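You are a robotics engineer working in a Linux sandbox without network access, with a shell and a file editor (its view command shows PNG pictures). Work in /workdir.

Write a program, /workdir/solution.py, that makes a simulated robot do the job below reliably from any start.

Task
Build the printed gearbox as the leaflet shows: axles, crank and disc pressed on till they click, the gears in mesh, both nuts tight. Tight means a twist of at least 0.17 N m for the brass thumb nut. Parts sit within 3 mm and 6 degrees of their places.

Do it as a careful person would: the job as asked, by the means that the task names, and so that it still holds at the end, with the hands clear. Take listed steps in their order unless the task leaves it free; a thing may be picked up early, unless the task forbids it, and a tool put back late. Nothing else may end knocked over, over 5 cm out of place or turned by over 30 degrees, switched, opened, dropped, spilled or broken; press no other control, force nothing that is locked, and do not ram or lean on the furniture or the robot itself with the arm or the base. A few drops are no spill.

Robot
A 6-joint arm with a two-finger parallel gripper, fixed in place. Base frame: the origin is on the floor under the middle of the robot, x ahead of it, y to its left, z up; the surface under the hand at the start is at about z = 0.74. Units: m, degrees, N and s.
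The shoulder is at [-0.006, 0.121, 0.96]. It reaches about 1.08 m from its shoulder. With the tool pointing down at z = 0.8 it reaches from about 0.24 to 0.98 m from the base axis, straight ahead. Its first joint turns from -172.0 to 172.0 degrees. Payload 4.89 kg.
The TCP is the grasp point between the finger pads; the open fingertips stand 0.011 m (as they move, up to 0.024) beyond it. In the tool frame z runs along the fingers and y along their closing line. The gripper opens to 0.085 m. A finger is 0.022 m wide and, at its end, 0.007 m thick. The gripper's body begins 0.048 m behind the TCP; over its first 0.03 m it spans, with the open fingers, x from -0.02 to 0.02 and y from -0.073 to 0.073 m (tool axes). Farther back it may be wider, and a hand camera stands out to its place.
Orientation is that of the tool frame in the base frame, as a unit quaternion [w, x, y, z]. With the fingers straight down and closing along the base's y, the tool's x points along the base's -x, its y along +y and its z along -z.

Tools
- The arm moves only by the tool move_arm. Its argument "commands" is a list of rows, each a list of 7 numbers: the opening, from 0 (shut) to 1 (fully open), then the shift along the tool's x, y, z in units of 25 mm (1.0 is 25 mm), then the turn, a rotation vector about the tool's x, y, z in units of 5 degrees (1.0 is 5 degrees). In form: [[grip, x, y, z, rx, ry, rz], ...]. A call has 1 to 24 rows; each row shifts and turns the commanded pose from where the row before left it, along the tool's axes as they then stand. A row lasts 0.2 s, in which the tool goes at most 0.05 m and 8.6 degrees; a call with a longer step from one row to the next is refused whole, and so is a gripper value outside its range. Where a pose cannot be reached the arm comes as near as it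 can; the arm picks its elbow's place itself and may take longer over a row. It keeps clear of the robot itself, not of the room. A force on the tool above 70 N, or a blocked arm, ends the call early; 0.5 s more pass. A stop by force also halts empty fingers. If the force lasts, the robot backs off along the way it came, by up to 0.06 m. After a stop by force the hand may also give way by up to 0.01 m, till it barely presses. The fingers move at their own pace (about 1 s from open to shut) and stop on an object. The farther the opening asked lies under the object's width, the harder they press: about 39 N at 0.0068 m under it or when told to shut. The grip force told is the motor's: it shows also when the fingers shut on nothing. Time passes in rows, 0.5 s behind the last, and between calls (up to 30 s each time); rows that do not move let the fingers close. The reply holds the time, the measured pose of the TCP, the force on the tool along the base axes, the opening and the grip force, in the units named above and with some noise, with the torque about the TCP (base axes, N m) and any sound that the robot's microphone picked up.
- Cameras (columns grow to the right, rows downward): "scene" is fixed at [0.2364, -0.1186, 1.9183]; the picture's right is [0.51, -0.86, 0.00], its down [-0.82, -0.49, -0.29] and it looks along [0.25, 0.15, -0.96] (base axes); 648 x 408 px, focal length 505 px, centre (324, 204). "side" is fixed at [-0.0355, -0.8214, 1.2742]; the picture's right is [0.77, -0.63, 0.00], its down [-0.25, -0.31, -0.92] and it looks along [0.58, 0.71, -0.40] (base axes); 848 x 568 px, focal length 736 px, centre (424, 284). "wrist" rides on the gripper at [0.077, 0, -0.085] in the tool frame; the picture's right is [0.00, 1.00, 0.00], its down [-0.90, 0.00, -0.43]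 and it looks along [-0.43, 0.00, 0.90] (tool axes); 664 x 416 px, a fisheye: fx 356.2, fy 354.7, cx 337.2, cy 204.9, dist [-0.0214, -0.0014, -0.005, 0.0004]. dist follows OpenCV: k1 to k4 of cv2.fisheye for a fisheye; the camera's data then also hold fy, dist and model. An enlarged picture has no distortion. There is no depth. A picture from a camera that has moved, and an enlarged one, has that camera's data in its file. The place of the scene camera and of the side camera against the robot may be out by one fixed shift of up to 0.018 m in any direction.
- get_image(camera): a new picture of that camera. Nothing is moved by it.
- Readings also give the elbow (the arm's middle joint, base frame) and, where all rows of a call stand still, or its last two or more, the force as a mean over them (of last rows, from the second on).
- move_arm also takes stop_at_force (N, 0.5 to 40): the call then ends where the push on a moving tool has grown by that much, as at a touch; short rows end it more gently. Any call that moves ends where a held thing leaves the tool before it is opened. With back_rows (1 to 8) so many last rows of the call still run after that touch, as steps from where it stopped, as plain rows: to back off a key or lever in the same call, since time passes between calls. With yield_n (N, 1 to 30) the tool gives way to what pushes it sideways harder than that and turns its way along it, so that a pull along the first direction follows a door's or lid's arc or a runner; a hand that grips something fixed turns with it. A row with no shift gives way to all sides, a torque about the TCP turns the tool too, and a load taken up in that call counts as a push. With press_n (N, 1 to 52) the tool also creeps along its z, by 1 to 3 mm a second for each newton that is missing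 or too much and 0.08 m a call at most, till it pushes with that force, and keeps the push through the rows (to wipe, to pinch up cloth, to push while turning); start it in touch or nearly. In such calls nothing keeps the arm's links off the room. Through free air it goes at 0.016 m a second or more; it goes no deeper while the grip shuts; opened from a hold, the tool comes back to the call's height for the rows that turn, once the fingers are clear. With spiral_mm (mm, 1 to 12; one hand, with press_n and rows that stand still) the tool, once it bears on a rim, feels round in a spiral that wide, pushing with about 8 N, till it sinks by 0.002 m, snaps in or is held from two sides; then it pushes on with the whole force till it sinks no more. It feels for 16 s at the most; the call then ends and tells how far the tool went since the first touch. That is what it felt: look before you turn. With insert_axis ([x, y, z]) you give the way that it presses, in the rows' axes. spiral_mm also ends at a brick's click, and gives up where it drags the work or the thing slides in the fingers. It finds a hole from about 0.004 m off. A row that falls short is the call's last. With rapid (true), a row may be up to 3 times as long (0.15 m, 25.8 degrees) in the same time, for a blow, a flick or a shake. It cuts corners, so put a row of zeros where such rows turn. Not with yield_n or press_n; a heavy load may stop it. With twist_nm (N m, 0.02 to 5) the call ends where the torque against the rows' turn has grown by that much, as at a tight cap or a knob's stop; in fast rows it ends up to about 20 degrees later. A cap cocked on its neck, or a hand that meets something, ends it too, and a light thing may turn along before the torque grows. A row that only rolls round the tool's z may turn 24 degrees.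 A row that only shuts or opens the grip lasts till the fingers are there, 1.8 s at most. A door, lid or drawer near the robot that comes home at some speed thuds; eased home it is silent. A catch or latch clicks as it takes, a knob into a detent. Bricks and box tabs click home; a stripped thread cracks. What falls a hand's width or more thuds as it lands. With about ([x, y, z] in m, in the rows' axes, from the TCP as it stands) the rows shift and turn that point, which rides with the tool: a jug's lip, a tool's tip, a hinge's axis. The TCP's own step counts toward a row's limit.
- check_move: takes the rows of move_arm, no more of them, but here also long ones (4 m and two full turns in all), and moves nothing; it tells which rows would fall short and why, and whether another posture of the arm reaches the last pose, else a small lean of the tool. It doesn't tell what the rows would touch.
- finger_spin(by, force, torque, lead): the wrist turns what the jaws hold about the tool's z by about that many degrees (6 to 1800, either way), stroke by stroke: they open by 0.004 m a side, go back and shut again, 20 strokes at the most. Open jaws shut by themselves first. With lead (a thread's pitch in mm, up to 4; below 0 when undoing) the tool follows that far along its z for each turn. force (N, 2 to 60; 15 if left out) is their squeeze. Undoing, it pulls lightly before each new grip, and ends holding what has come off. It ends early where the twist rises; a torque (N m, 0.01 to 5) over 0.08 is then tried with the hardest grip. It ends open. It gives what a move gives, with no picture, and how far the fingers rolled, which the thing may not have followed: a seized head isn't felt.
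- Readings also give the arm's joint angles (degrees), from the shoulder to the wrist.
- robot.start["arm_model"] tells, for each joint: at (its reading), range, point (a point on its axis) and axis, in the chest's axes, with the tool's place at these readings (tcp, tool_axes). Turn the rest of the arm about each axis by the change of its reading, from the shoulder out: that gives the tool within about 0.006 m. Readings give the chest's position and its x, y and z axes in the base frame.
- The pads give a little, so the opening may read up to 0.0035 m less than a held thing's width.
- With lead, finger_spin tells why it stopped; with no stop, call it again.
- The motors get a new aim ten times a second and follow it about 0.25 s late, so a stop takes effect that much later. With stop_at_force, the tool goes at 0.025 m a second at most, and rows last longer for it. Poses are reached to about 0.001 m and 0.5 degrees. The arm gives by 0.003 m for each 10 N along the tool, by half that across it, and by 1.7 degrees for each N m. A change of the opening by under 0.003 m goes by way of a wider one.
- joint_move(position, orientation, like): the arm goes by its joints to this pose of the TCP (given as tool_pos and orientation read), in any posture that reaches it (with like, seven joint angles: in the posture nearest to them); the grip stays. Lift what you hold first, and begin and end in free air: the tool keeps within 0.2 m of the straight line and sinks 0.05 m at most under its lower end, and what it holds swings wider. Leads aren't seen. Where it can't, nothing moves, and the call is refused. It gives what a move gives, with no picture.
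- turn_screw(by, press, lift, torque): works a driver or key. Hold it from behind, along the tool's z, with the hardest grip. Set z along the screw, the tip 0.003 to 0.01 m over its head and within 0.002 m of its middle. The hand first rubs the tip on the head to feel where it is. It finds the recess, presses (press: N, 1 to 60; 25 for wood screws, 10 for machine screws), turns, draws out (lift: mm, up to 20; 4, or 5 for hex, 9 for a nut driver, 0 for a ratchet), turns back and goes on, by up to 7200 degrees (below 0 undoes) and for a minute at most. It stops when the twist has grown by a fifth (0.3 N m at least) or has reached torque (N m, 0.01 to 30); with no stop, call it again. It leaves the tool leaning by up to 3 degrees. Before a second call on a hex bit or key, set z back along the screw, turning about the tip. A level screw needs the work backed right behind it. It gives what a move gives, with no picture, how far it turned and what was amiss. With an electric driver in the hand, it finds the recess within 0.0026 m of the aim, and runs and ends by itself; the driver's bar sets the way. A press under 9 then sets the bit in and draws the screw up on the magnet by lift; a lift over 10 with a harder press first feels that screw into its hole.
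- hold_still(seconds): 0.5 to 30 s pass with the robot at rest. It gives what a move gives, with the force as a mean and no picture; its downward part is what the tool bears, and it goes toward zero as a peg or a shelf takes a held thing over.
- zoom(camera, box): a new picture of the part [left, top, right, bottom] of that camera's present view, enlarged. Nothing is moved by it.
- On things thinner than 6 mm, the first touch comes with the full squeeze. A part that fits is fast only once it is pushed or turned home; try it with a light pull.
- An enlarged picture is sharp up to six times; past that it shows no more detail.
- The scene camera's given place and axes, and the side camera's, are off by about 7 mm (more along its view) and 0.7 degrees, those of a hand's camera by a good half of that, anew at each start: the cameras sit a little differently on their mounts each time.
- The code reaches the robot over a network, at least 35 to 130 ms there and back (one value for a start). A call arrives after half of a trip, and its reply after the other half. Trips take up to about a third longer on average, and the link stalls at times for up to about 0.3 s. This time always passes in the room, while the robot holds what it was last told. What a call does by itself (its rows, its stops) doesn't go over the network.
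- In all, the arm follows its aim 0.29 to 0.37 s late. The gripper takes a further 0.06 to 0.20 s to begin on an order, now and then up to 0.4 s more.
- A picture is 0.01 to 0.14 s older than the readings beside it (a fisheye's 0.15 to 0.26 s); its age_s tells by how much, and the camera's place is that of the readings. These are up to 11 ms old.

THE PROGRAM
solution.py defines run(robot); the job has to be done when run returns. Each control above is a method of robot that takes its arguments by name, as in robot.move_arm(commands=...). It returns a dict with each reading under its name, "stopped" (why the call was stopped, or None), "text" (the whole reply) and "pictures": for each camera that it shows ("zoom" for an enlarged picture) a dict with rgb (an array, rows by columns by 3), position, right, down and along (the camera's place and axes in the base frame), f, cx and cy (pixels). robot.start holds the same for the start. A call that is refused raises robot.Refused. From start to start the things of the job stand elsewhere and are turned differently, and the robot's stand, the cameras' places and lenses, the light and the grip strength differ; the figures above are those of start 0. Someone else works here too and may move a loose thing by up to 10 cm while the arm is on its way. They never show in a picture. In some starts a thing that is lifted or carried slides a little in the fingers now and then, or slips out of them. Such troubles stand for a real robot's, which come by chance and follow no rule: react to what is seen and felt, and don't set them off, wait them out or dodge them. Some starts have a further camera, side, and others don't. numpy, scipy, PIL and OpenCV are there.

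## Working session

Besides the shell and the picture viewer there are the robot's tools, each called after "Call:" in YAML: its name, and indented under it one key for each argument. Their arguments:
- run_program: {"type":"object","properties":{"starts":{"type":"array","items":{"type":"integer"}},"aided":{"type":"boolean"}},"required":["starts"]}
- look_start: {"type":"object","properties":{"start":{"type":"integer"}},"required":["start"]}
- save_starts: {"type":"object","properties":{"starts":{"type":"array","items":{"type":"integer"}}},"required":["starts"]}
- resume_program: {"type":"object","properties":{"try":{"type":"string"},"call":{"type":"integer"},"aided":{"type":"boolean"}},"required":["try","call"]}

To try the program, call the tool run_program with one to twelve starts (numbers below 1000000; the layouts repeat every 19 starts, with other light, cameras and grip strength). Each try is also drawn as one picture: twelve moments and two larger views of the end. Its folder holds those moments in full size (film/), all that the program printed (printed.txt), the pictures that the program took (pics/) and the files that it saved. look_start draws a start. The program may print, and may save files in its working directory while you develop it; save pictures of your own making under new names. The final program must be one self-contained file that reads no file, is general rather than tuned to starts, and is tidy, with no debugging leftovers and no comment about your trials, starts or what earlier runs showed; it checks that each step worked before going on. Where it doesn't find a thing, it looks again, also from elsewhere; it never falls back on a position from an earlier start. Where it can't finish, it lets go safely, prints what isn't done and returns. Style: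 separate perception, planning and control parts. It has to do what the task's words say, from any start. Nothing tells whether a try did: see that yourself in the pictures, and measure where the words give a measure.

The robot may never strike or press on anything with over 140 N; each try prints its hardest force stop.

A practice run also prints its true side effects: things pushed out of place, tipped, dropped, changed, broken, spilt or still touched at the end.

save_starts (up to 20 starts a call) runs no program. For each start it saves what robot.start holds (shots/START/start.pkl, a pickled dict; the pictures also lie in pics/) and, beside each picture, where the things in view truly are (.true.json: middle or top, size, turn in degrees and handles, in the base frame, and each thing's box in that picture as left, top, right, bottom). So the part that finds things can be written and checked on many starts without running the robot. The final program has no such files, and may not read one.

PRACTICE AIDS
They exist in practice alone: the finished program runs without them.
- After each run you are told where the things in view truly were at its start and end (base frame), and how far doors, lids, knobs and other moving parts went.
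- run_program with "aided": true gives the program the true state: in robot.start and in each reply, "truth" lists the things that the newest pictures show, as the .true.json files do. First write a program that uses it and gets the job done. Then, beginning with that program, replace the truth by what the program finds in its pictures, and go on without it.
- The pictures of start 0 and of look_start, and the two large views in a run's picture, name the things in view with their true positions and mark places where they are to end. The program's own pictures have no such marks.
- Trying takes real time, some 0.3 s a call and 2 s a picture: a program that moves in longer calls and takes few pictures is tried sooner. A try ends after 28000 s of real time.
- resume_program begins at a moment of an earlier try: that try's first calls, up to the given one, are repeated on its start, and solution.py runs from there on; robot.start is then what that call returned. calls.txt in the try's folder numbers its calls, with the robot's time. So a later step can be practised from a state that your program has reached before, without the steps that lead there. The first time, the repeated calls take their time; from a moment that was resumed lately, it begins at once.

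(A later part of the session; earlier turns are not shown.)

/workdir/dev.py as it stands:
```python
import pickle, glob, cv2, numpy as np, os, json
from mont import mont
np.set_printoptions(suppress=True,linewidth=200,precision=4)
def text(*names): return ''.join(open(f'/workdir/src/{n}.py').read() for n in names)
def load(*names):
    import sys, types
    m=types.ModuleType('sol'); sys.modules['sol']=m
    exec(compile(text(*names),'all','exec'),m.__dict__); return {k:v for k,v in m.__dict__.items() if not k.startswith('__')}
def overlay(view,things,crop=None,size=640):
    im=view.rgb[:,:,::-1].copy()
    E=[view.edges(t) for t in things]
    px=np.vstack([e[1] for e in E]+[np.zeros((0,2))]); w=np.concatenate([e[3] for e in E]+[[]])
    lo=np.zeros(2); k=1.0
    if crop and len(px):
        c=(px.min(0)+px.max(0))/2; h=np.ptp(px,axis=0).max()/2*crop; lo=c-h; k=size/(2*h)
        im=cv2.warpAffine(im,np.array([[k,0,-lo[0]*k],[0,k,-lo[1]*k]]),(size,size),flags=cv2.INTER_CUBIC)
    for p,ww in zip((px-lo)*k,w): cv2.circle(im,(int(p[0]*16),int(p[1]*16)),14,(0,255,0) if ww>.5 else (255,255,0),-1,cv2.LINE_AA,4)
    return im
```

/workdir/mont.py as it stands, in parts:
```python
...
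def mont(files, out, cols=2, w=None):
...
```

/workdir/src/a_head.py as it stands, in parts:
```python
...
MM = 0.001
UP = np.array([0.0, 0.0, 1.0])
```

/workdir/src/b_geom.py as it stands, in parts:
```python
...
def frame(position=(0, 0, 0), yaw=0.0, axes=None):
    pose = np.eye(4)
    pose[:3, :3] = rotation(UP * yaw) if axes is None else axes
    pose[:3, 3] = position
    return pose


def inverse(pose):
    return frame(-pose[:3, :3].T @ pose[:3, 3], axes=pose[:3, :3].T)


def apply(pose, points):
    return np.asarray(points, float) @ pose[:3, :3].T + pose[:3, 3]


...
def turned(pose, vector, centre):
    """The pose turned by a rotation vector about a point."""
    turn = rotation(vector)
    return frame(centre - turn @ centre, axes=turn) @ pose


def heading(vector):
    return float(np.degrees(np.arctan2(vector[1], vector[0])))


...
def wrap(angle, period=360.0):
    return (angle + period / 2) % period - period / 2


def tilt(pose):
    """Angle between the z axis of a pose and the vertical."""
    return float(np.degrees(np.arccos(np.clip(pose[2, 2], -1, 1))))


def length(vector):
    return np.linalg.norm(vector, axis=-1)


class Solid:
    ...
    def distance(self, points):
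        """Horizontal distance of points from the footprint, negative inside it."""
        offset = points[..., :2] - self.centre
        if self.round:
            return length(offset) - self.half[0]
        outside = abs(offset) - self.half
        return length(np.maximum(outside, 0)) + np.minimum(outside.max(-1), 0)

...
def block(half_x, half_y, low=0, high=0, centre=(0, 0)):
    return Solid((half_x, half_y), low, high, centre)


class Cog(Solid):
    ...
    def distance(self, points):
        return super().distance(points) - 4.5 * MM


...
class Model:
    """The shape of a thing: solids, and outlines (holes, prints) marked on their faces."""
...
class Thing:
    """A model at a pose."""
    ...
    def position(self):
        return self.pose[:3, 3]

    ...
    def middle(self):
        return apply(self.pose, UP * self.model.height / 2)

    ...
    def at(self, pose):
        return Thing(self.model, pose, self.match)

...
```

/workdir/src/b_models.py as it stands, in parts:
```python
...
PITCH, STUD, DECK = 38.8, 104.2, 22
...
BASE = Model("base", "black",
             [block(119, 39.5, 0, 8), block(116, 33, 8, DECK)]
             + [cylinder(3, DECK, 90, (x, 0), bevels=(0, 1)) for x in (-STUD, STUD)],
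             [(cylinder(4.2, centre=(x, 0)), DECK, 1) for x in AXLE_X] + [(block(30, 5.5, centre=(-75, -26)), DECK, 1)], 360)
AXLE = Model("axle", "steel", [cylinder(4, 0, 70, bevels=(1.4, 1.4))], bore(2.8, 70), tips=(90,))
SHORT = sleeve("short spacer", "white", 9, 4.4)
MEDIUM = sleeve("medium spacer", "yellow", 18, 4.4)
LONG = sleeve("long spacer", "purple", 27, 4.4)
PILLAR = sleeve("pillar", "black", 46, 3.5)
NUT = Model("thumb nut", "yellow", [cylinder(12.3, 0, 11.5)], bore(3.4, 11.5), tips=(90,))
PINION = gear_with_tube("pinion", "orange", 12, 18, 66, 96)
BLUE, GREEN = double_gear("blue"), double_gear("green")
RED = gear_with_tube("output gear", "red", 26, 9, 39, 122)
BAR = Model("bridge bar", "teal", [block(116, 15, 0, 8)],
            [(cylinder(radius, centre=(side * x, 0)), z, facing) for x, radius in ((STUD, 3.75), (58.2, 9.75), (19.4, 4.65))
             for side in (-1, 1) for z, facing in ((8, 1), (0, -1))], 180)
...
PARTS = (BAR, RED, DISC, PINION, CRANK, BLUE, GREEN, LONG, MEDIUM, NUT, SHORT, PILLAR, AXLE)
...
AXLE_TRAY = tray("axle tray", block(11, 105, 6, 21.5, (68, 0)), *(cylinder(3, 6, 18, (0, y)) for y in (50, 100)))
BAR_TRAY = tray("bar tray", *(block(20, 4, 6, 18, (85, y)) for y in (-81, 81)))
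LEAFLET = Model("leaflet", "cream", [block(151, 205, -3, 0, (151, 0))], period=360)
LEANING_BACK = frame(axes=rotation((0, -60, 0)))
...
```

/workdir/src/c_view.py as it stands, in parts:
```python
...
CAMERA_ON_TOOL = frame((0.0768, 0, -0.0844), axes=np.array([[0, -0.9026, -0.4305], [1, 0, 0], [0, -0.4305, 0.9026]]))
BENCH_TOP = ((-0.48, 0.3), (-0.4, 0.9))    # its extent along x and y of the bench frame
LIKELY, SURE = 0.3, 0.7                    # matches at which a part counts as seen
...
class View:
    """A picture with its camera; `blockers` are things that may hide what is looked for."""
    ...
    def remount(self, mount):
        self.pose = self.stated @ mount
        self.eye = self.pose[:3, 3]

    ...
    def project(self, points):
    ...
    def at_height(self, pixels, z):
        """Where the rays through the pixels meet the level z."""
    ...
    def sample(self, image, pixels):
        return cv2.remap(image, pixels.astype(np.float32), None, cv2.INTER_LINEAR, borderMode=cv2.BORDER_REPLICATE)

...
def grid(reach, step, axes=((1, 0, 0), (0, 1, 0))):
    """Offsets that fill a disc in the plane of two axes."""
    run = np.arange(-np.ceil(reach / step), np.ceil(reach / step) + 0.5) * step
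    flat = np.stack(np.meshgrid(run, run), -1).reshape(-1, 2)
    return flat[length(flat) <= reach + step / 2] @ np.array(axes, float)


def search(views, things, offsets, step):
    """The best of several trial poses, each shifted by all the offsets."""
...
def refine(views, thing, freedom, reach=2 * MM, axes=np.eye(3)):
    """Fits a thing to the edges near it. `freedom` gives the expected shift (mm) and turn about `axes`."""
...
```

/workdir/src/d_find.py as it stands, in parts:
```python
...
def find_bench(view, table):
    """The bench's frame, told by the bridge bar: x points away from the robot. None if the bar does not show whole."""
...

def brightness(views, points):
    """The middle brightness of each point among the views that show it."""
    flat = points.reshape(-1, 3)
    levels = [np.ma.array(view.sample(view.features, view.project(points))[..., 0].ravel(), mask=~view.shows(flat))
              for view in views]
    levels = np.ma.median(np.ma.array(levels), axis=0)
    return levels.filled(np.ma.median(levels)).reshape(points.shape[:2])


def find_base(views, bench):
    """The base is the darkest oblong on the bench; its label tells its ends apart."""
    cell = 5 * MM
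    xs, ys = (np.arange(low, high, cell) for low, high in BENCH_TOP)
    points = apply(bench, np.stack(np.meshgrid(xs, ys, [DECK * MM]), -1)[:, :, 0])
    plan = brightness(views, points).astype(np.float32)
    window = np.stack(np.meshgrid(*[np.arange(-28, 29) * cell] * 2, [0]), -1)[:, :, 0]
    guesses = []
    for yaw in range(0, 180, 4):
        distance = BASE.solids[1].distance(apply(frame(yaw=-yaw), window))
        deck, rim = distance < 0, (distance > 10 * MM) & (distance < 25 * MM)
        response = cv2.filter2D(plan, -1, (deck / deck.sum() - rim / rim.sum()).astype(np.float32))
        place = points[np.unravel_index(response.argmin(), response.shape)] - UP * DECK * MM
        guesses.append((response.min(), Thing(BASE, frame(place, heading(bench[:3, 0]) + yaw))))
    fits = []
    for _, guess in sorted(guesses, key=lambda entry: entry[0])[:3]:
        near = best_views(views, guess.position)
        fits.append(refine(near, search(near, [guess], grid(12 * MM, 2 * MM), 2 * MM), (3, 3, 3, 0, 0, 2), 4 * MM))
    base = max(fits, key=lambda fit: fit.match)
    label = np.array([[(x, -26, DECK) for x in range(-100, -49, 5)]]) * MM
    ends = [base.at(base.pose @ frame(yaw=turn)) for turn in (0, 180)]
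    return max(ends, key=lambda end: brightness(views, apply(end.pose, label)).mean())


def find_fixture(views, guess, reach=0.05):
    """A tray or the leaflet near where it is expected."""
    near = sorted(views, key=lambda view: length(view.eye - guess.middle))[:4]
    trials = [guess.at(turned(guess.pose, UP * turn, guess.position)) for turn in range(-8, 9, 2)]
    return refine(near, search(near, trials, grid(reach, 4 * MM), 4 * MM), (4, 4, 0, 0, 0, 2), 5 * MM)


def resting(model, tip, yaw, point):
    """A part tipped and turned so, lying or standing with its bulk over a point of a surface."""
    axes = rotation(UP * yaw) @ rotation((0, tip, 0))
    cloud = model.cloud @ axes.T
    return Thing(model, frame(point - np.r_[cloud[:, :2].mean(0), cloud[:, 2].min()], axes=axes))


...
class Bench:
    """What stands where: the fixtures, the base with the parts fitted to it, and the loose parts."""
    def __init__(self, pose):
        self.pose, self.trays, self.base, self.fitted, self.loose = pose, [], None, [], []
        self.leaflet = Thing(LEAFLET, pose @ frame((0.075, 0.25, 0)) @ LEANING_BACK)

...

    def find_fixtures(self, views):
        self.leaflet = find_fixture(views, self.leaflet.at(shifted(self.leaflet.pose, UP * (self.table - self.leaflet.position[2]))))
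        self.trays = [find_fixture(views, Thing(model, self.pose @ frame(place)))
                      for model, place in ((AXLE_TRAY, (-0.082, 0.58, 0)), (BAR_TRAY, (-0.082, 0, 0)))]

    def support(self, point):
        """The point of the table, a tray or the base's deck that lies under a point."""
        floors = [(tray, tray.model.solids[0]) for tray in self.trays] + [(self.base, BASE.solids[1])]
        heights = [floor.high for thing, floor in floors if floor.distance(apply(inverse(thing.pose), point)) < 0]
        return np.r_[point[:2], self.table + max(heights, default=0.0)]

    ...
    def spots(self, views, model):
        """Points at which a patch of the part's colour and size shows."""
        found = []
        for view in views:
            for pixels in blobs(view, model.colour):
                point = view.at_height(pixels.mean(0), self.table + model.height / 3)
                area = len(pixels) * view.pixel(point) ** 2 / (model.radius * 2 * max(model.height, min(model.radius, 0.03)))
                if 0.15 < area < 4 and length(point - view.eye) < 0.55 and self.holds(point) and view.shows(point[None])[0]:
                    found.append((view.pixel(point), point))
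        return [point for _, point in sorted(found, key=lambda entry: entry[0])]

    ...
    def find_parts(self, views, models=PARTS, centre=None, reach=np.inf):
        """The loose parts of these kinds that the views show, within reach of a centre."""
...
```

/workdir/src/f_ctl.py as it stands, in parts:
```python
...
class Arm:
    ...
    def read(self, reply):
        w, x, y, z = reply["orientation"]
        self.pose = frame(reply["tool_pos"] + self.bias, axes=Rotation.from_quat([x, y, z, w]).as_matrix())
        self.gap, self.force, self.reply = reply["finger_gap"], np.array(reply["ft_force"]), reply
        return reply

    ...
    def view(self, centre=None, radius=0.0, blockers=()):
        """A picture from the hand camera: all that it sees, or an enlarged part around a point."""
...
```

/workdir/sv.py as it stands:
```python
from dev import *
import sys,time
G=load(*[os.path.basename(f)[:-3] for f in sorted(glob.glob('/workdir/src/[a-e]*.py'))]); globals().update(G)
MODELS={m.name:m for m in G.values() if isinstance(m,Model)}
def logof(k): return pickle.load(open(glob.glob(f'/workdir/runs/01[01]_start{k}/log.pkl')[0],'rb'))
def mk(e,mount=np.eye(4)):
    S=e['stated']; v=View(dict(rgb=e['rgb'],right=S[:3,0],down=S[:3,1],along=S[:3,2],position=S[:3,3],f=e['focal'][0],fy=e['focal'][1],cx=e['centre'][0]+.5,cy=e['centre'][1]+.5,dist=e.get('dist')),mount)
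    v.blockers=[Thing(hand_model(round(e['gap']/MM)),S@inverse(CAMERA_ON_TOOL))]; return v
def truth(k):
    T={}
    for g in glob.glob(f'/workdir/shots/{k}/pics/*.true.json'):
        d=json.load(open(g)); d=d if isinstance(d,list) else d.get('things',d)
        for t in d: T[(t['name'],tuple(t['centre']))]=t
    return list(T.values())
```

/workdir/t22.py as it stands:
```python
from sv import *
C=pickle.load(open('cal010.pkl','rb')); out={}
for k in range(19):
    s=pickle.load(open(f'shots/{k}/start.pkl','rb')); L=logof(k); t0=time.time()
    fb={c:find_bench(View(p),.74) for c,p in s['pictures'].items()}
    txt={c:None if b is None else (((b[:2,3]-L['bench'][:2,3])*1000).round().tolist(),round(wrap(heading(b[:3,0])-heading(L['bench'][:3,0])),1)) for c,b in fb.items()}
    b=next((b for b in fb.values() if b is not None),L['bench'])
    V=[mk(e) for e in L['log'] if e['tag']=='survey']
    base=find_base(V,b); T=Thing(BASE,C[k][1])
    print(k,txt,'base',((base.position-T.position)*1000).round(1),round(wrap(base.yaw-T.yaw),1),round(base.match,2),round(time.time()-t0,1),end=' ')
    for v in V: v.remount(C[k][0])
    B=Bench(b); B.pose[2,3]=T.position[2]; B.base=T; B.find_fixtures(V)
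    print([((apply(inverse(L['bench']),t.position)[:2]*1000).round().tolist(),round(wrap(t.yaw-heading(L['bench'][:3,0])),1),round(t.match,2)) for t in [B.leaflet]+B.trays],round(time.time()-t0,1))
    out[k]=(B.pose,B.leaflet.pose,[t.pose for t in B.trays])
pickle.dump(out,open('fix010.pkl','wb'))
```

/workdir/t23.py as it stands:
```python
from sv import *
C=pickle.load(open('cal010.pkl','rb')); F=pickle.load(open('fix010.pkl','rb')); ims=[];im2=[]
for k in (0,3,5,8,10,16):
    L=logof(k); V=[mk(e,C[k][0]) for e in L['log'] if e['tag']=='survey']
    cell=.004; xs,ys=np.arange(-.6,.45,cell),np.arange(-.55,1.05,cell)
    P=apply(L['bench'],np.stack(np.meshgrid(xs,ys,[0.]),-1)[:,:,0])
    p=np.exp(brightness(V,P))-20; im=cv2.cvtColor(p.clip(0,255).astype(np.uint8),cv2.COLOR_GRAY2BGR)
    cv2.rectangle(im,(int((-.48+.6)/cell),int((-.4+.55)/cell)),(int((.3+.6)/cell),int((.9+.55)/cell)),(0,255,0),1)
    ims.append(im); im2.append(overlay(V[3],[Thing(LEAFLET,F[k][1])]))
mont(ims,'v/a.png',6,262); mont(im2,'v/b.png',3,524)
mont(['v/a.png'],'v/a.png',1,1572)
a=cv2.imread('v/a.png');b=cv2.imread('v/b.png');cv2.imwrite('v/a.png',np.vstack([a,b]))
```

View /workdir/v/a.png

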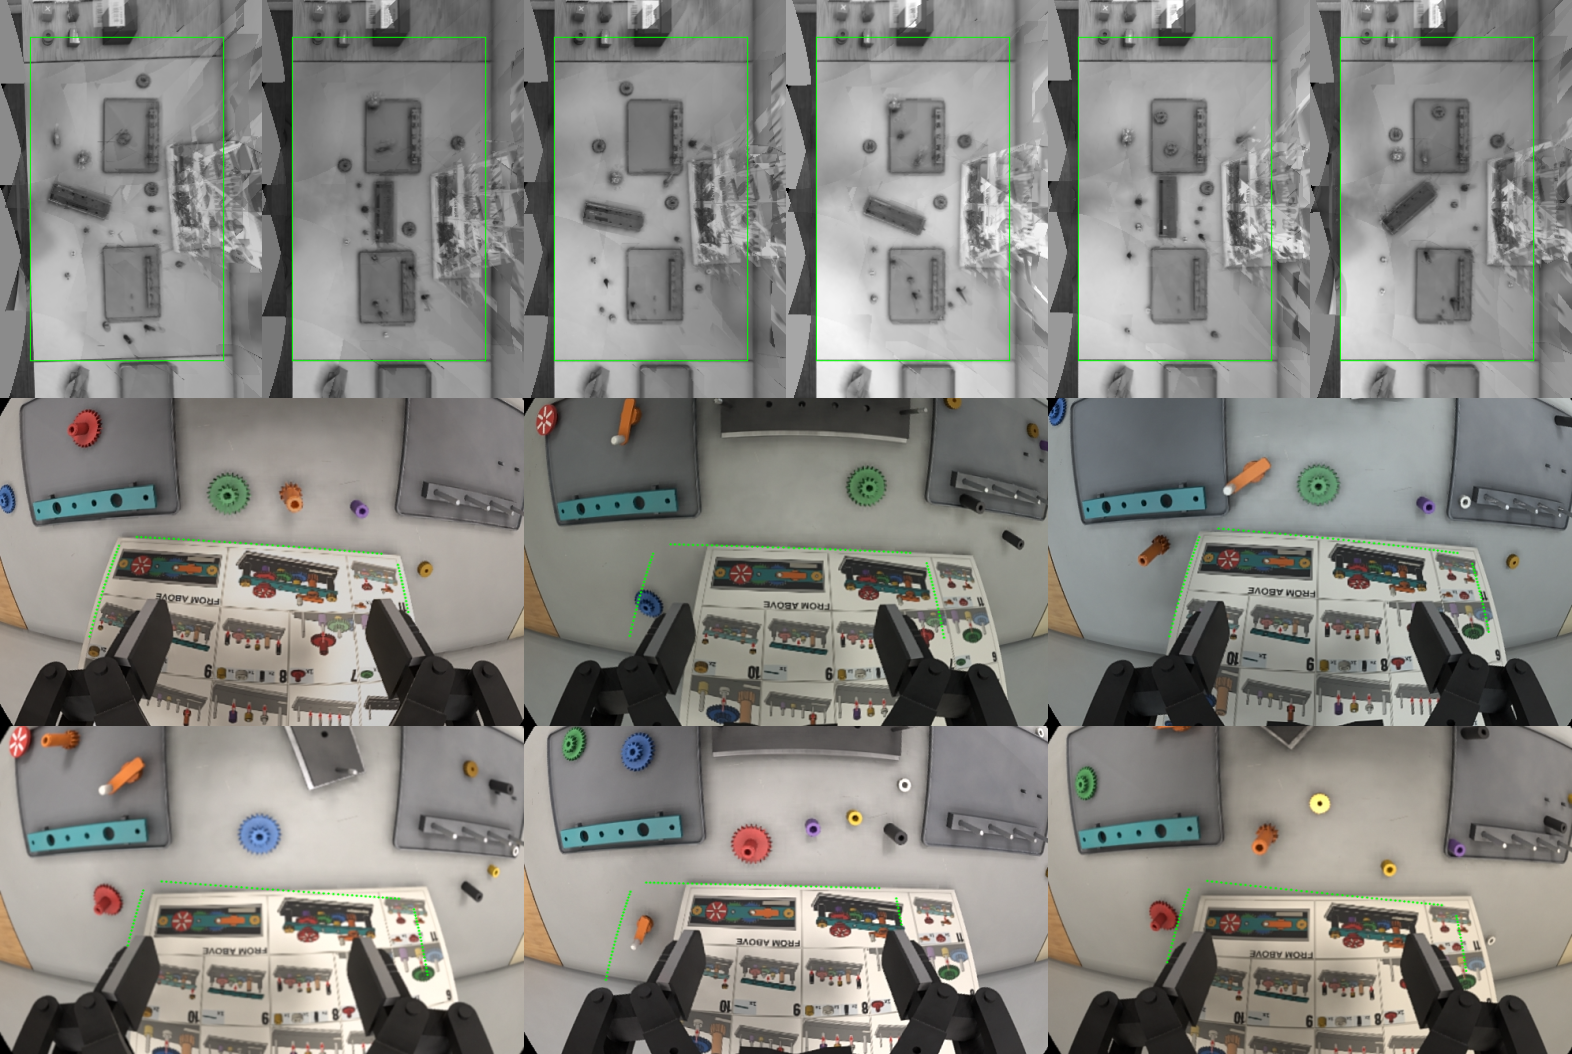

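```bash
cd /workdir && python - <<'EOF'
s=open('src/d_find.py').read()
old=s[s.index("        distance = BASE.solids[1].distance(apply(frame(yaw=-yaw), window))"):s.index("        place = points[np.unravel")]
new='''        local = apply(frame(yaw=-yaw), window)
        strips = [solid.distance(local) < 0 for solid in (block(116, 33), block(116, 8, centre=(0, 52)), block(116, 8, centre=(0, -52)))]
        deck, *sides = (cv2.filter2D(plan, -1, (strip / strip.sum()).astype(np.float32)) for strip in strips)
        response = deck - np.minimum(*sides)
'''
s=s.replace(old,new)
s=s.replace("pose @ frame((0.075, 0.25, 0)) @ LEANING_BACK","pose @ frame((0.095, 0.29, 0)) @ LEANING_BACK")
s=s.replace("def find_fixture(views, guess, reach=0.05):","def find_fixture(views, guess, reach=0.09):")
open('src/d_find.py','w').write(s)
EOF
sed -i 's/^BENCH_TOP = ((-0.48, 0.3), (-0.4, 0.9))  /BENCH_TOP = ((-0.48, 0.33), (-0.33, 0.92))/' src/c_view.py
sed -i "s/    print(k,txt,'base'/    print(k,'base'/" t22.py
python t22.py | sed 's/np.float64//g'; python t23.py
```

```text
0 base [-245.6  654.3    3.2] 70.6 0.26 2.7 [([76.0, 247.0], -4.6, (0.75)), ([-75.0, 581.0], -3.7, (0.48)), ([-80.0, -1.0], 0.1, (0.6))] 6.5
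1 base [-308.3  596.9    3.2] 110.2 0.18 2.7 [([89.0, 344.0], 0.2, (0.67)), ([-80.0, 591.0], 0.1, (0.67)), ([-80.0, -1.0], 0.1, (0.64))] 5.8
2 base [360.2 -13.9  -1. ] 89.4 0.3 2.8 [([88.0, 349.0], -2.0, (0.78)), ([-84.0, 583.0], -1.3, (0.66)), ([-85.0, 1.0], 0.1, (0.6))] 6.0
3 base [233.6  27.5   0.4] 177.1 0.33 2.9 [([81.0, 361.0], -1.8, (0.81)), ([-103.0, 602.0], -0.8, (0.68)), ([-79.0, 1.0], -0.1, (0.6))] 5.8
4 base [-310.5  564.2    0.6] 77.6 0.28 2.5 [([96.0, 316.0], -1.7, (0.84)), ([-69.0, 597.0], -4.2, (0.65)), ([-77.0, -1.0], -0.4, (0.54))] 5.5
5 base [ 204.7 -281.5    1.2] 79.7 0.32 2.9 [([66.0, 306.0], -3.4, (0.82)), ([-80.0, 592.0], -0.1, (0.66)), ([-76.0, 1.0], -0.7, (0.55))] 6.0
6 base [147.7 110.5   2.4] -66.1 0.35 2.9 [([105.0, 294.0], -1.4, (0.83)), ([-79.0, 591.0], -0.1, (0.67)), ([-79.0, 1.0], 0.1, (0.63))] 5.9
7 base [259.  -19.4   2.7] -178.7 0.33 2.9 [([112.0, 307.0], -0.9, (0.71)), ([-80.0, 590.0], 0.4, (0.62)), ([-80.0, -1.0], 0.4, (0.61))] 6.1
8 base [304.3 -88.8   7.4] 70.6 0.33 2.9 [([98.0, 313.0], 1.7, (0.73)), ([-79.0, 591.0], 0.0, (0.62)), ([-79.0, 1.0], 0.6, (0.47))] 6.2
9 base [-1.1 -0.4  3.5] -0.0 0.85 2.8 [([101.0, 285.0], 3.2, (0.73)), ([-76.0, 591.0], -0.1, (0.41)), ([-79.0, 3.0], -1.8, (0.48))] 5.6
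10 base [-384.7 -620.2    0.6] -179.1 0.28 2.4 [([99.0, 316.0], -1.5, (0.79)), ([-80.0, 590.0], 0.2, (0.65)), ([-80.0, -1.0], 0.4, (0.63))] 5.3
11 base [396.5 -35.5   1.8] -77.7 0.35 2.8 [([100.0, 276.0], 3.4, (0.76)), ([-74.0, 592.0], -0.2, (0.45)), ([-79.0, 1.0], -0.3, (0.58))] 5.8
12 base [257.6 -67.6  -2.3] -1.0 0.38 2.9 [([111.0, 282.0], -1.0, (0.74)), ([-80.0, 590.0], -0.2, (0.6)), ([-80.0, -1.0], -0.0, (0.62))] 5.9
13 base [ 240.3 -115.5   -1.3] 4.8 0.34 3.1 [([102.0, 274.0], -0.2, (0.75)), ([-79.0, 590.0], 0.1, (0.61)), ([-80.0, -1.0], 0.3, (0.58))] 6.1
14 base [ 183.8 -153.6    4.3] 178.4 0.32 3.0 [([71.0, 200.0], -2.4, (0.39)), ([-96.0, 602.0], 1.9, (0.64)), ([-81.0, -1.0], 0.1, (0.62))] 6.0
15 base [245.3  18.8   1.1] 178.3 0.38 2.9 [([102.0, 324.0], -1.0, (0.84)), ([-81.0, 592.0], -0.1, (0.66)), ([-86.0, 1.0], -0.0, (0.66))] 5.9
16 base [356.1 -23.    1.2] 127.8 0.34 2.9 [([109.0, 307.0], 0.0, (0.8)), ([-70.0, 591.0], 0.9, (0.68)), ([-77.0, -0.0], -0.3, (0.55))] 5.9
17 base [313.    5.3   2.4] -5.0 0.34 3.0 [([83.0, 331.0], 4.7, (0.71)), ([-81.0, 591.0], 0.2, (0.64)), ([-81.0, 1.0], 0.1, (0.6))] 6.0
18 base [348.1 -50.3  -3.6] 74.4 0.38 2.9 [([81.0, 288.0], -0.3, (0.82)), ([-79.0, 591.0], 0.1, (0.68)), ([-75.0, 0.0], -0.8, (0.53))] 5.8
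```

View /workdir/v/b.png

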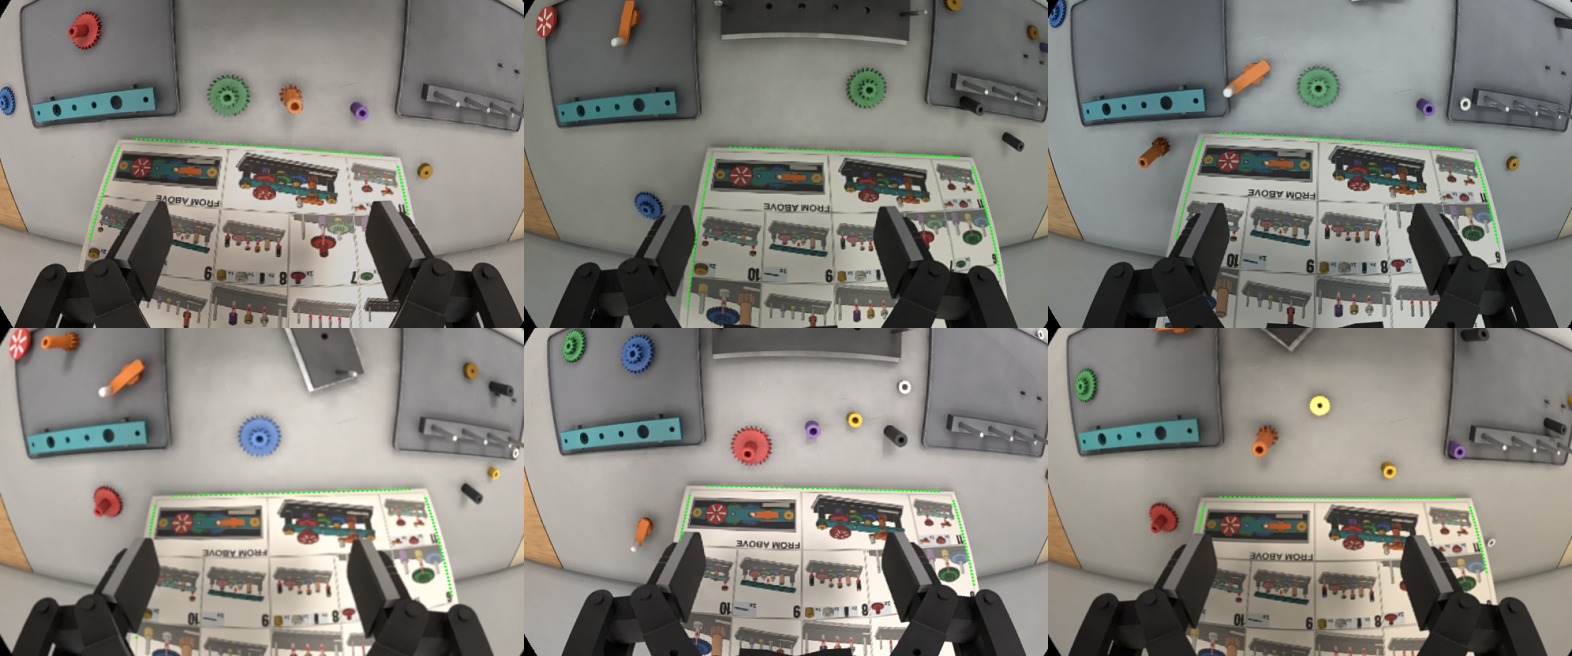

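```bash
cd /workdir && cat > t24.py <<'EOF'
from sv import *
C=pickle.load(open('cal010.pkl','rb')); F=pickle.load(open('fix010.pkl','rb')); ims=[]
for k in range(19):
    L=logof(k); v=[mk(e,C[k][0]) for e in L['log'] if e['tag']=='survey'][3]
    xs,ys=np.arange(.2,-.02,-.001),np.arange(.22,-.22,-.001)
    P=apply(F[k][1],np.stack(np.meshgrid(xs,ys,[0.],indexing='ij'),-1)[:,:,0])
    im=v.sample(v.rgb,v.project(P))[:,:,::-1].copy(); cv2.putText(im,str(k),(5,20),0,.7,(0,0,255),2); ims.append(im)
mont(ims,'v/a.png',4,440)
EOF
python t24.py
```

```text
(no output)
```

View /workdir/v/a.png

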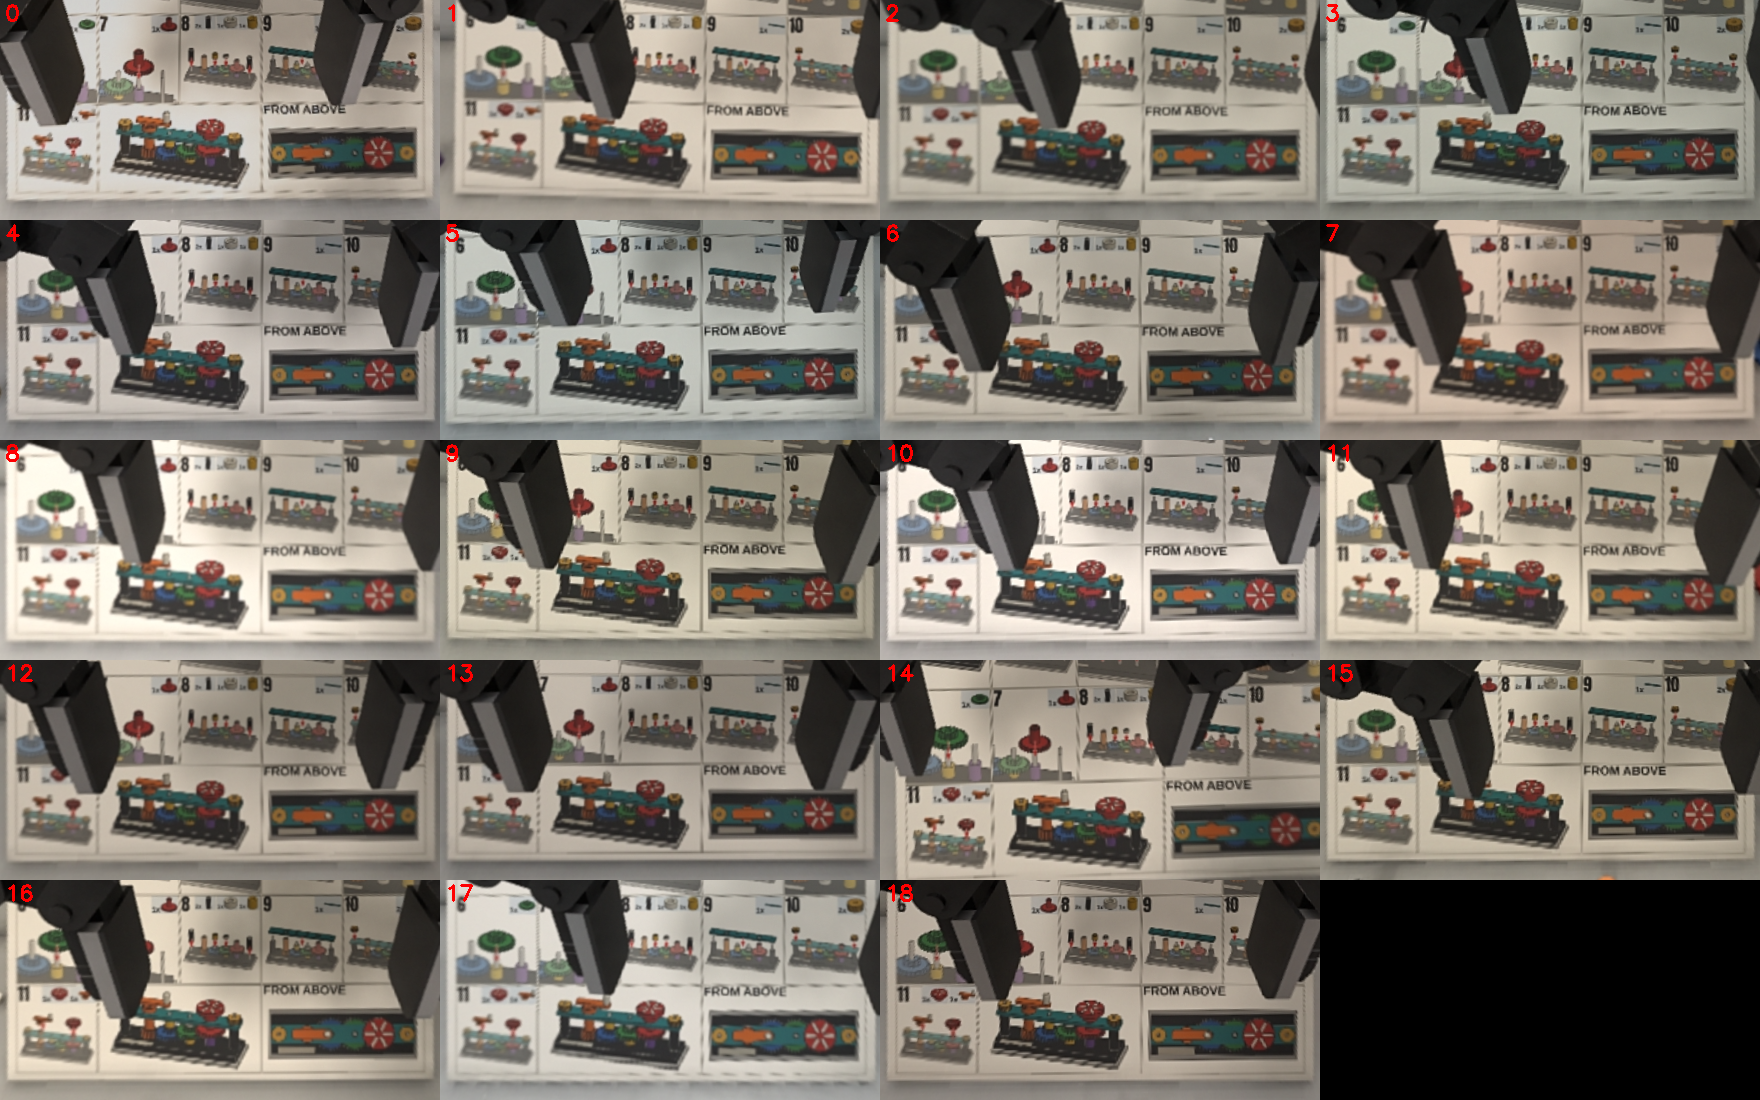

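```bash
cd /workdir && python - <<'EOF'
s=open('src/b_models.py').read()
s=s.replace('LEAFLET = Model("leaflet", "cream", [block(151, 205, -3, 0, (151, 0))], period=360)',
 'LEAFLET = Model("leaflet", "cream", [block(151, 213, -3, 0, (151, 0))], [(block(24, 74.5, centre=(46, -122.5)), 0, 1)], 360)')
open('src/b_models.py','w').write(s)
s=open('src/d_find.py').read()
s=s.replace("pose @ frame((0.095, 0.29, 0)) @ LEANING_BACK","pose @ frame((0.095, 0.28, 0)) @ LEANING_BACK")
s=s.replace("def find_fixture(views, guess, reach=0.09):","def find_fixture(views, guess, reach):")
s=s.replace("cv2.filter2D(plan, -1, (strip / strip.sum()).astype(np.float32)) for","cv2.filter2D(plan, -1, strip / strip.sum(), borderType=cv2.BORDER_REPLICATE) for")
old=s[s.index("    def find_fixtures(self, views):"):s.index("    def support(self, point):")]
new='''    def find_fixtures(self, views):
        self.leaflet = find_fixture(views, Thing(LEAFLET, self.pose @ frame((0.095, 0.28, 0)) @ LEANING_BACK), 0.13)
        self.trays = [find_fixture(views, Thing(model, self.pose @ frame(place)), 0.06)
                      for model, place in ((AXLE_TRAY, (-0.082, 0.59, 0)), (BAR_TRAY, (-0.082, 0, 0)))]

'''
s=s.replace(old,new)
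s=s.replace("key=lambda entry: entry[0])[:3]:","key=lambda entry: entry[0])[:6]:")
open('src/d_find.py','w').write(s)
EOF
cat > t22.py <<'EOF'
from sv import *
C=pickle.load(open('cal010.pkl','rb')); out={}
for k in range(19):
    s=pickle.load(open(f'shots/{k}/start.pkl','rb')); L=logof(k); t0=time.time()
    fb={c:find_bench(View(p),.74) for c,p in s['pictures'].items()}
    b=next((b for b in fb.values() if b is not None),L['bench'])
    V=[mk(e) for e in L['log'] if e['tag']=='survey']
    B=Bench(b); B.find_fixtures(V); m0=B.leaflet.match
    for v in V: v.blockers.append(B.leaflet)
    base=find_base(V,b); T=Thing(BASE,C[k][1])
    print(k,'base',((base.position-T.position)*1000).round(1),round(wrap(base.yaw-T.yaw),1),round(base.match,2),round(m0,2),round(time.time()-t0,1),end=' ')
    for v in V: v.remount(C[k][0]); v.blockers.pop()
    B.pose[2,3]=T.position[2]; B.base=T; B.find_fixtures(V)
    print([((apply(inverse(L['bench']),t.position)[:2]*1000).round().tolist(),round(wrap(t.yaw-heading(L['bench'][:3,0])),1),round(float(t.match),2)) for t in [B.leaflet]+B.trays],round(time.time()-t0,1))
    out[k]=(B.pose,B.leaflet.pose,[t.pose for t in B.trays])
pickle.dump(out,open('fix010.pkl','wb'))
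EOF
python t22.py
```

```text
0 base [-7.1  2.7  2.6] 0.1 0.82 0.53 6.9 [([77.0, 252.0], -5.6, 0.59), ([-72.0, 582.0], -2.0, 0.45), ([-80.0, -1.0], 0.1, 0.6)] 10.0
1 base [ 6.1  1.5 -9. ] -0.3 0.74 0.64 6.2 [([92.0, 342.0], -0.9, 0.61), ([-80.0, 591.0], 0.1, 0.67), ([-80.0, -1.0], 0.1, 0.64)] 9.5
2 base [ 1.1 -4.1 -2. ] 0.3 0.67 0.55 6.1 [([88.0, 346.0], -1.9, 0.59), ([-84.0, 583.0], -1.3, 0.66), ([-85.0, 1.0], 0.1, 0.6)] 9.7
3 base [-0.3 -3.9 -5. ] 0.1 0.73 0.68 6.3 [([81.0, 361.0], -1.7, 0.62), ([-103.0, 601.0], -0.8, 0.68), ([-79.0, 1.0], -0.1, 0.6)] 9.7
4 base [ 6.   1.7 -6.3] -1.7 0.48 0.54 6.2 [([96.0, 322.0], -1.8, 0.64), ([-69.0, 596.0], -3.9, 0.67), ([-77.0, -1.0], -0.4, 0.54)] 9.7
5 base [ 0.5  1.7 -4.1] -0.1 0.76 0.67 6.6 [([66.0, 312.0], -4.3, 0.59), ([-80.0, 592.0], -0.1, 0.67), ([-76.0, 1.0], -0.7, 0.55)] 10.1
6 base [-4.2 -0.8 -6.3] -0.2 0.83 0.56 6.8 [([104.0, 302.0], -1.4, 0.68), ([-79.0, 591.0], -0.1, 0.67), ([-79.0, 1.0], 0.1, 0.63)] 10.3
7 base [-2.3 -2.  -3.9] -0.2 0.72 0.6 6.2 [([111.0, 312.0], -2.0, 0.5), ([-80.0, 590.0], 0.3, 0.62), ([-80.0, -1.0], 0.4, 0.61)] 9.4
8 base [-2.9 -7.6  3.4] -0.2 0.8 0.57 6.1 [([98.0, 313.0], 1.7, 0.58), ([-79.0, 591.0], 0.1, 0.62), ([-79.0, 1.0], 0.6, 0.47)] 9.6
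9 base [-1.1 -0.4  3.5] -0.0 0.85 0.56 6.2 [([102.0, 291.0], 1.6, 0.61), ([-81.0, 590.0], 0.2, 0.62), ([-79.0, 3.0], -1.8, 0.48)] 9.4
10 base [ 0.9  3.1 -7.7] 0.0 0.82 0.66 6.1 [([99.0, 315.0], -1.5, 0.6), ([-80.0, 590.0], 0.3, 0.64), ([-80.0, -1.0], 0.4, 0.63)] 9.5
11 base [239.4 352.8   0.3] 85.0 0.21 0.69 5.8 [([100.0, 276.0], 3.4, 0.65), ([-80.0, 592.0], -0.1, 0.64), ([-79.0, 1.0], -0.3, 0.58)] 9.1
12 base [ 1.4 -1.8 -0.7] 0.3 0.74 0.67 6.0 [([111.0, 282.0], -1.1, 0.63), ([-80.0, 590.0], -0.1, 0.59), ([-80.0, -1.0], -0.0, 0.62)] 9.4
13 base [-4.4 -1.3  5.6] 0.2 0.8 0.56 5.9 [([102.0, 273.0], -0.1, 0.57), ([-79.0, 590.0], 0.0, 0.62), ([-80.0, -1.0], 0.3, 0.58)] 9.1
14 base [ 2.4 -1.5 -6.9] 0.7 0.67 0.55 5.9 [([54.0, 190.0], -1.4, 0.66), ([-96.0, 601.0], 1.8, 0.64), ([-81.0, -1.0], 0.1, 0.62)] 9.2
15 base [ 1.1 -3.4 -9.5] -0.1 0.82 0.6 5.9 [([102.0, 324.0], -1.0, 0.69), ([-81.0, 592.0], -0.0, 0.66), ([-86.0, 1.0], -0.0, 0.66)] 9.0
16 base [-6.7  1.  -0.6] 0.1 0.48 0.62 5.9 [([110.0, 307.0], 0.3, 0.7), ([-70.0, 591.0], 0.9, 0.69), ([-77.0, -0.0], -0.3, 0.55)] 9.1
17 base [-2.8 -1.6 -1.4] -0.1 0.77 0.67 6.1 [([83.0, 330.0], 4.7, 0.65), ([-81.0, 591.0], 0.2, 0.64), ([-81.0, 1.0], 0.1, 0.6)] 9.2
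18 base [-4.7  1.6  0.3] -1.5 0.65 0.59 6.1 [([82.0, 294.0], -1.7, 0.64), ([-79.0, 591.0], -0.1, 0.69), ([-75.0, 0.0], -0.8, 0.53)] 9.4
```

```bash
cd /workdir && python - <<'EOF'
s=open('src/d_find.py').read()
old=s[s.index("    guesses = []\n"):s.index("    label = np.array([[(x, -26")]
new='''    yaws, responses = np.arange(0, 180, 4), []
    for yaw in yaws:
        local = apply(frame(yaw=-yaw), window)
        strips = [block(116, half, centre=(0, y)).distance(local) < 0 for half, y in ((33, 0), (8, 52), (8, -52))]
        deck, *sides = (cv2.filter2D(plan, -1, strip / strip.sum(), borderType=cv2.BORDER_REPLICATE) for strip in strips)
        responses.append(np.minimum(*sides) - deck)
    responses, fits = np.array(responses), []
    for _ in range(4):
        turn, row, column = np.unravel_index(responses.argmax(), responses.shape)
        place = points[row, column]
        responses[:, length(points - place) < 0.08] = 0
        guess = Thing(BASE, frame(place - UP * DECK * MM, heading(bench[:3, 0]) + yaws[turn]))
        fits.append(find_fixture(views, guess, 0.02, rise=4))
    base = max(fits, key=lambda fit: fit.match)
'''
s=s.replace(old,new)
old=s[s.index("def find_fixture(views, guess, reach):"):s.index("def resting(")]
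s=s.replace(old,'')
new='''def find_fixture(views, guess, reach, rise=0):
    """A large thing within reach of where it is expected, and up to some millimetres higher or lower."""
    near = sorted(views, key=lambda view: length(view.eye - guess.middle))[:4]
    for turns, reach, step in ((range(-8, 9, 2), reach, 4 * MM), (np.arange(-3, 3.1, 0.5), 12 * MM, 1.5 * MM)):
        trials = [guess.at(turned(guess.pose, UP * turn, guess.position)) for turn in turns]
        guess = search(near, trials, grid(reach, step), step)
    return refine(near, guess, (2, 2, rise, 0, 0, 1), (2 + rise) * MM)


'''
s=s.replace("def brightness(views",new+"def brightness(views")
open('src/d_find.py','w').write(s)
EOF
python t22.py
```

```text
0 base [-7.   2.5  1.9] 0.1 0.9 0.52 10.2 [([78.0, 256.0], -4.5, 0.62), ([-77.0, 583.0], -2.0, 0.68), ([-80.0, -1.0], 0.4, 0.61)] 14.3
1 base [ 7.   1.4 -8.7] -0.2 0.76 0.64 8.3 [([92.0, 342.0], -0.9, 0.61), ([-80.0, 591.0], 0.1, 0.67), ([-80.0, -1.0], 0.1, 0.64)] 12.1
2 base [ 0.4 -4.2 -2.1] 0.3 0.65 0.55 8.6 [([88.0, 346.0], -1.9, 0.59), ([-84.0, 583.0], -1.3, 0.66), ([-80.0, 1.0], -0.0, 0.58)] 12.5
3 base [ 0.4 -3.8 -4.7] -0.3 0.76 0.68 8.7 [([81.0, 361.0], -1.6, 0.62), ([-103.0, 602.0], -0.8, 0.69), ([-79.0, 1.0], -0.0, 0.62)] 12.6
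4 base [ 3.4  2.3 -8.2] 0.2 0.71 0.51 8.5 [([96.0, 322.0], -1.8, 0.64), ([-69.0, 596.0], -3.9, 0.67), ([-79.0, -1.0], -0.0, 0.61)] 12.7
5 base [ 1.1  1.2 -3.5] -0.1 0.76 0.67 8.8 [([66.0, 315.0], -3.4, 0.65), ([-80.0, 592.0], -0.1, 0.69), ([-80.0, 1.0], -0.1, 0.6)] 12.8
6 base [-4.1 -0.7 -6.5] -0.2 0.82 0.61 8.9 [([104.0, 302.0], -1.3, 0.69), ([-79.0, 591.0], -0.1, 0.66), ([-79.0, 1.0], 0.1, 0.63)] 12.7
7 base [-2.3 -1.7 -3.2] -0.2 0.71 0.61 8.7 [([113.0, 315.0], -0.8, 0.53), ([-80.0, 591.0], 0.3, 0.63), ([-80.0, -1.0], 0.4, 0.61)] 12.8
8 base [-2.8 -7.5  3.4] -0.2 0.78 0.56 8.5 [([98.0, 313.0], 1.7, 0.58), ([-79.0, 591.0], 0.0, 0.62), ([-79.0, -1.0], 0.5, 0.51)] 12.5
9 base [-1.2 -0.4  3.5] -0.0 0.84 0.58 8.6 [([101.0, 285.0], 3.0, 0.72), ([-81.0, 591.0], -0.1, 0.67), ([-81.0, 0.0], 0.2, 0.58)] 12.8
10 base [ 0.7  3.1 -7.2] 0.1 0.8 0.67 8.4 [([99.0, 316.0], -1.6, 0.6), ([-80.0, 590.0], 0.2, 0.66), ([-80.0, -1.0], 0.4, 0.62)] 12.4
11 base [-1.7 -7.2  1.4] 0.1 0.78 0.7 8.7 [([100.0, 276.0], 3.4, 0.66), ([-80.0, 592.0], -0.2, 0.64), ([-80.0, 0.0], 0.1, 0.6)] 12.6
12 base [ 1.  -1.5 -0.6] 0.2 0.79 0.65 8.7 [([111.0, 289.0], -1.2, 0.68), ([-80.0, 590.0], -0.2, 0.59), ([-80.0, -2.0], 0.1, 0.65)] 13.4
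13 base [-4.4 -1.3  5.7] 0.2 0.8 0.58 9.8 [([102.0, 282.0], -0.3, 0.64), ([-79.0, 590.0], 0.1, 0.61), ([-80.0, -1.0], 0.0, 0.56)] 14.6
14 base [ 2.5 -2.  -7. ] 0.7 0.68 0.62 9.1 [([54.0, 183.0], -1.5, 0.68), ([-96.0, 602.0], 1.4, 0.63), ([-81.0, -1.0], -0.0, 0.62)] 13.2
15 base [ 1.4 -3.4 -9.9] -0.1 0.82 0.61 9.1 [([102.0, 332.0], -1.1, 0.72), ([-81.0, 592.0], -0.0, 0.66), ([-86.0, 1.0], -0.0, 0.66)] 13.4
16 base [-2.3 -3.1 -0.8] -0.2 0.7 0.63 9.8 [([110.0, 307.0], 0.4, 0.69), ([-70.0, 592.0], 0.9, 0.71), ([-78.0, -1.0], 0.5, 0.59)] 14.2
17 base [-3.1 -1.7 -0.6] 0.0 0.78 0.67 8.3 [([83.0, 330.0], 4.7, 0.65), ([-81.0, 591.0], 0.2, 0.64), ([-81.0, 1.0], 0.1, 0.6)] 12.6
18 base [-4.1 -0.6 -1.5] 0.1 0.8 0.65 8.8 [([81.0, 288.0], -0.3, 0.61), ([-79.0, 591.0], -0.1, 0.69), ([-79.0, -1.0], 0.0, 0.62)] 12.9
```

```bash
cd /workdir && python - <<'EOF'
s=open('src/d_find.py').read()
s=s.replace('''                point = view.at_height(pixels.mean(0), self.table + model.height / 3)
''','''                ground = self.support(view.at_height(pixels.mean(0), self.table + model.height / 2))
                point = view.at_height(pixels.mean(0), ground[2] + min(model.height / 2, 12 * MM))
''')
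open('src/d_find.py','w').write(s)
EOF
cat > t25.py <<'EOF'
from sv import *
C=pickle.load(open('cal010.pkl','rb')); F=pickle.load(open('fix010.pkl','rb'))
NM={'short spacer':SHORT,'medium spacer':MEDIUM,'long spacer':LONG,'orange tall pinion':PINION,'blue double gear':BLUE,'green double gear':GREEN,'red output gear':RED,'bridge bar':BAR,'bridge pillar':PILLAR,'steel axle':AXLE}
NEED={AXLE:4,SHORT:2,MEDIUM:2,PILLAR:2,NUT:2}
def setup(k):
    V=[mk(e,C[k][0]) for e in logof(k)['log'] if e['tag']=='survey']
    B=Bench(F[k][0]); B.base=Thing(BASE,C[k][1]); B.leaflet=Thing(LEAFLET,F[k][1]); B.trays=[Thing(m,p) for m,p in zip((AXLE_TRAY,BAR_TRAY),F[k][2])]
    for v in V: v.blockers+=B.fixed
    return V,B
if __name__=='__main__':
  for k in map(int,sys.argv[1:]):
    V,B=setup(k); t0=time.time(); P=B.find_parts(V); T=truth(k); txt=[]
    for m in PARTS:
        L=[p for p in P if p.model is m]; n=NEED.get(m,1); s=[]
        for i,p in enumerate(L):
            d=[length(p.middle[:2]-t['centre'][:2]) for t in T if NM.get(t['name']) is m]
            s.append(('| ' if i==n else '')+f"{p.match*100:.0f}"+('t%d'%tilt(p.pose) if tilt(p.pose)>5 else '')+('!' if d and min(d)>.004 and m is not AXLE else ''))
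        txt.append(m.name.split()[0][:4]+' '+' '.join(s)+(' MISSING' if len(L)<n else ''))
    print(k,round(time.time()-t0),'s',', '.join(txt),flush=True)
    pickle.dump([(p.model.name,p.pose,p.match) for p in P],open(f'v/parts{k}.pkl','wb'))
EOF
export OMP_NUM_THREADS=1 OPENBLAS_NUM_THREADS=1; (python t25.py 0 1 2 > v/o1.txt 2>&1 &  python t25.py 3 4 5 > v/o2.txt 2>&1; wait); cat v/o1.txt v/o2.txt
```

```text
0 164 s brid 98 | 98 98 33! 33!, outp 74, disc 95, pini 71, cran 86, blue 64 | 61, gree 69, long 89, medi 95 85, thum 94 94, shor 87 80 | 42! 37t90!, pill 96 94 | 93, axle 87 87 81 76 | 64t90 62t90 55t90 55t90 51t90 48t90 46t90 46t90 44t90 42t90 42t90 42t90 41t90 41t90 40t90 38t90 37t90 35 35t90
1 161 s brid 94 | 94 32! 31!, outp 61 | 61, disc 96, pini 66 | 65, cran 77, blue 56, gree 58 | 58, long 86, medi 83 79t90 | 38t90! 35t90! 34t90!, thum 90 84 | 35t90 35t90 33t90, shor 84 33, pill 86 84 | 47t90! 33t90!, axle 85 84 82 77 | 68 68t90 64 53t90 44t90 42t90 40t90 39t90 37 33t90 33t90 32 31t90
2 168 s brid 89 | 89, outp 55 | 54, disc 95, pini 68 | 66, cran 80, blue 54 | 51, gree 61, long 89, medi 87 86, thum 84 80, shor 87 87 | 78, pill 86 74 | 73 54t90! 52t90! 42t90! 42t90! 40t90! 34t90!, axle 85 84 79t90 78 | 78t90 72 59t90 55t90 50 46 43t90 43t90 42t90 42t90 41t90 39 37t90 36t90 35t90 31t90
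3 143 s brid 97 | 97 39!, outp 67 | 67 67, disc 96, pini 74, cran 84, blue 55, gree 64, long 93, medi 96 94, thum 90 90 | 32t90, shor 88 61t90 | 51t90! 42!, pill 97 97 | 90 40t90! 35t90! 35t90! 33t90!, axle 91 88 86 79 | 63t90 57t90 50t90 47t90 47t90
4 150 s brid 97 | 97 41, outp 68 | 67, disc 90, pini 76, cran 84, blue 66, gree 66, long 95, medi 96 90, thum 93 90, shor 91 89 | 42! 36t90! 30t90!, pill 97 94 | 93 93 38t90! 36t90! 35t90!, axle 88 86 84 75 | 53t90 52t90 47 45t90 41t90 41 39t90 37t90 36t90 35t90 31t90
5 149 s brid 98 | 98 39! 39!, outp 69, disc 93, pini 73, cran 86, blue 61, gree 63 | 63, long 92, medi 98 93 | 35t90!, thum 97 95 | 36, shor 85 75 | 42t90!, pill 98 97 | 95 47t90! 45t90! 39t90! 34t90! 30t90!, axle 85 83 78 73 | 62t90 58t90 56t90 54 54t90 51t90 50t90 48t90 39 37t90 37t90 33t90
```

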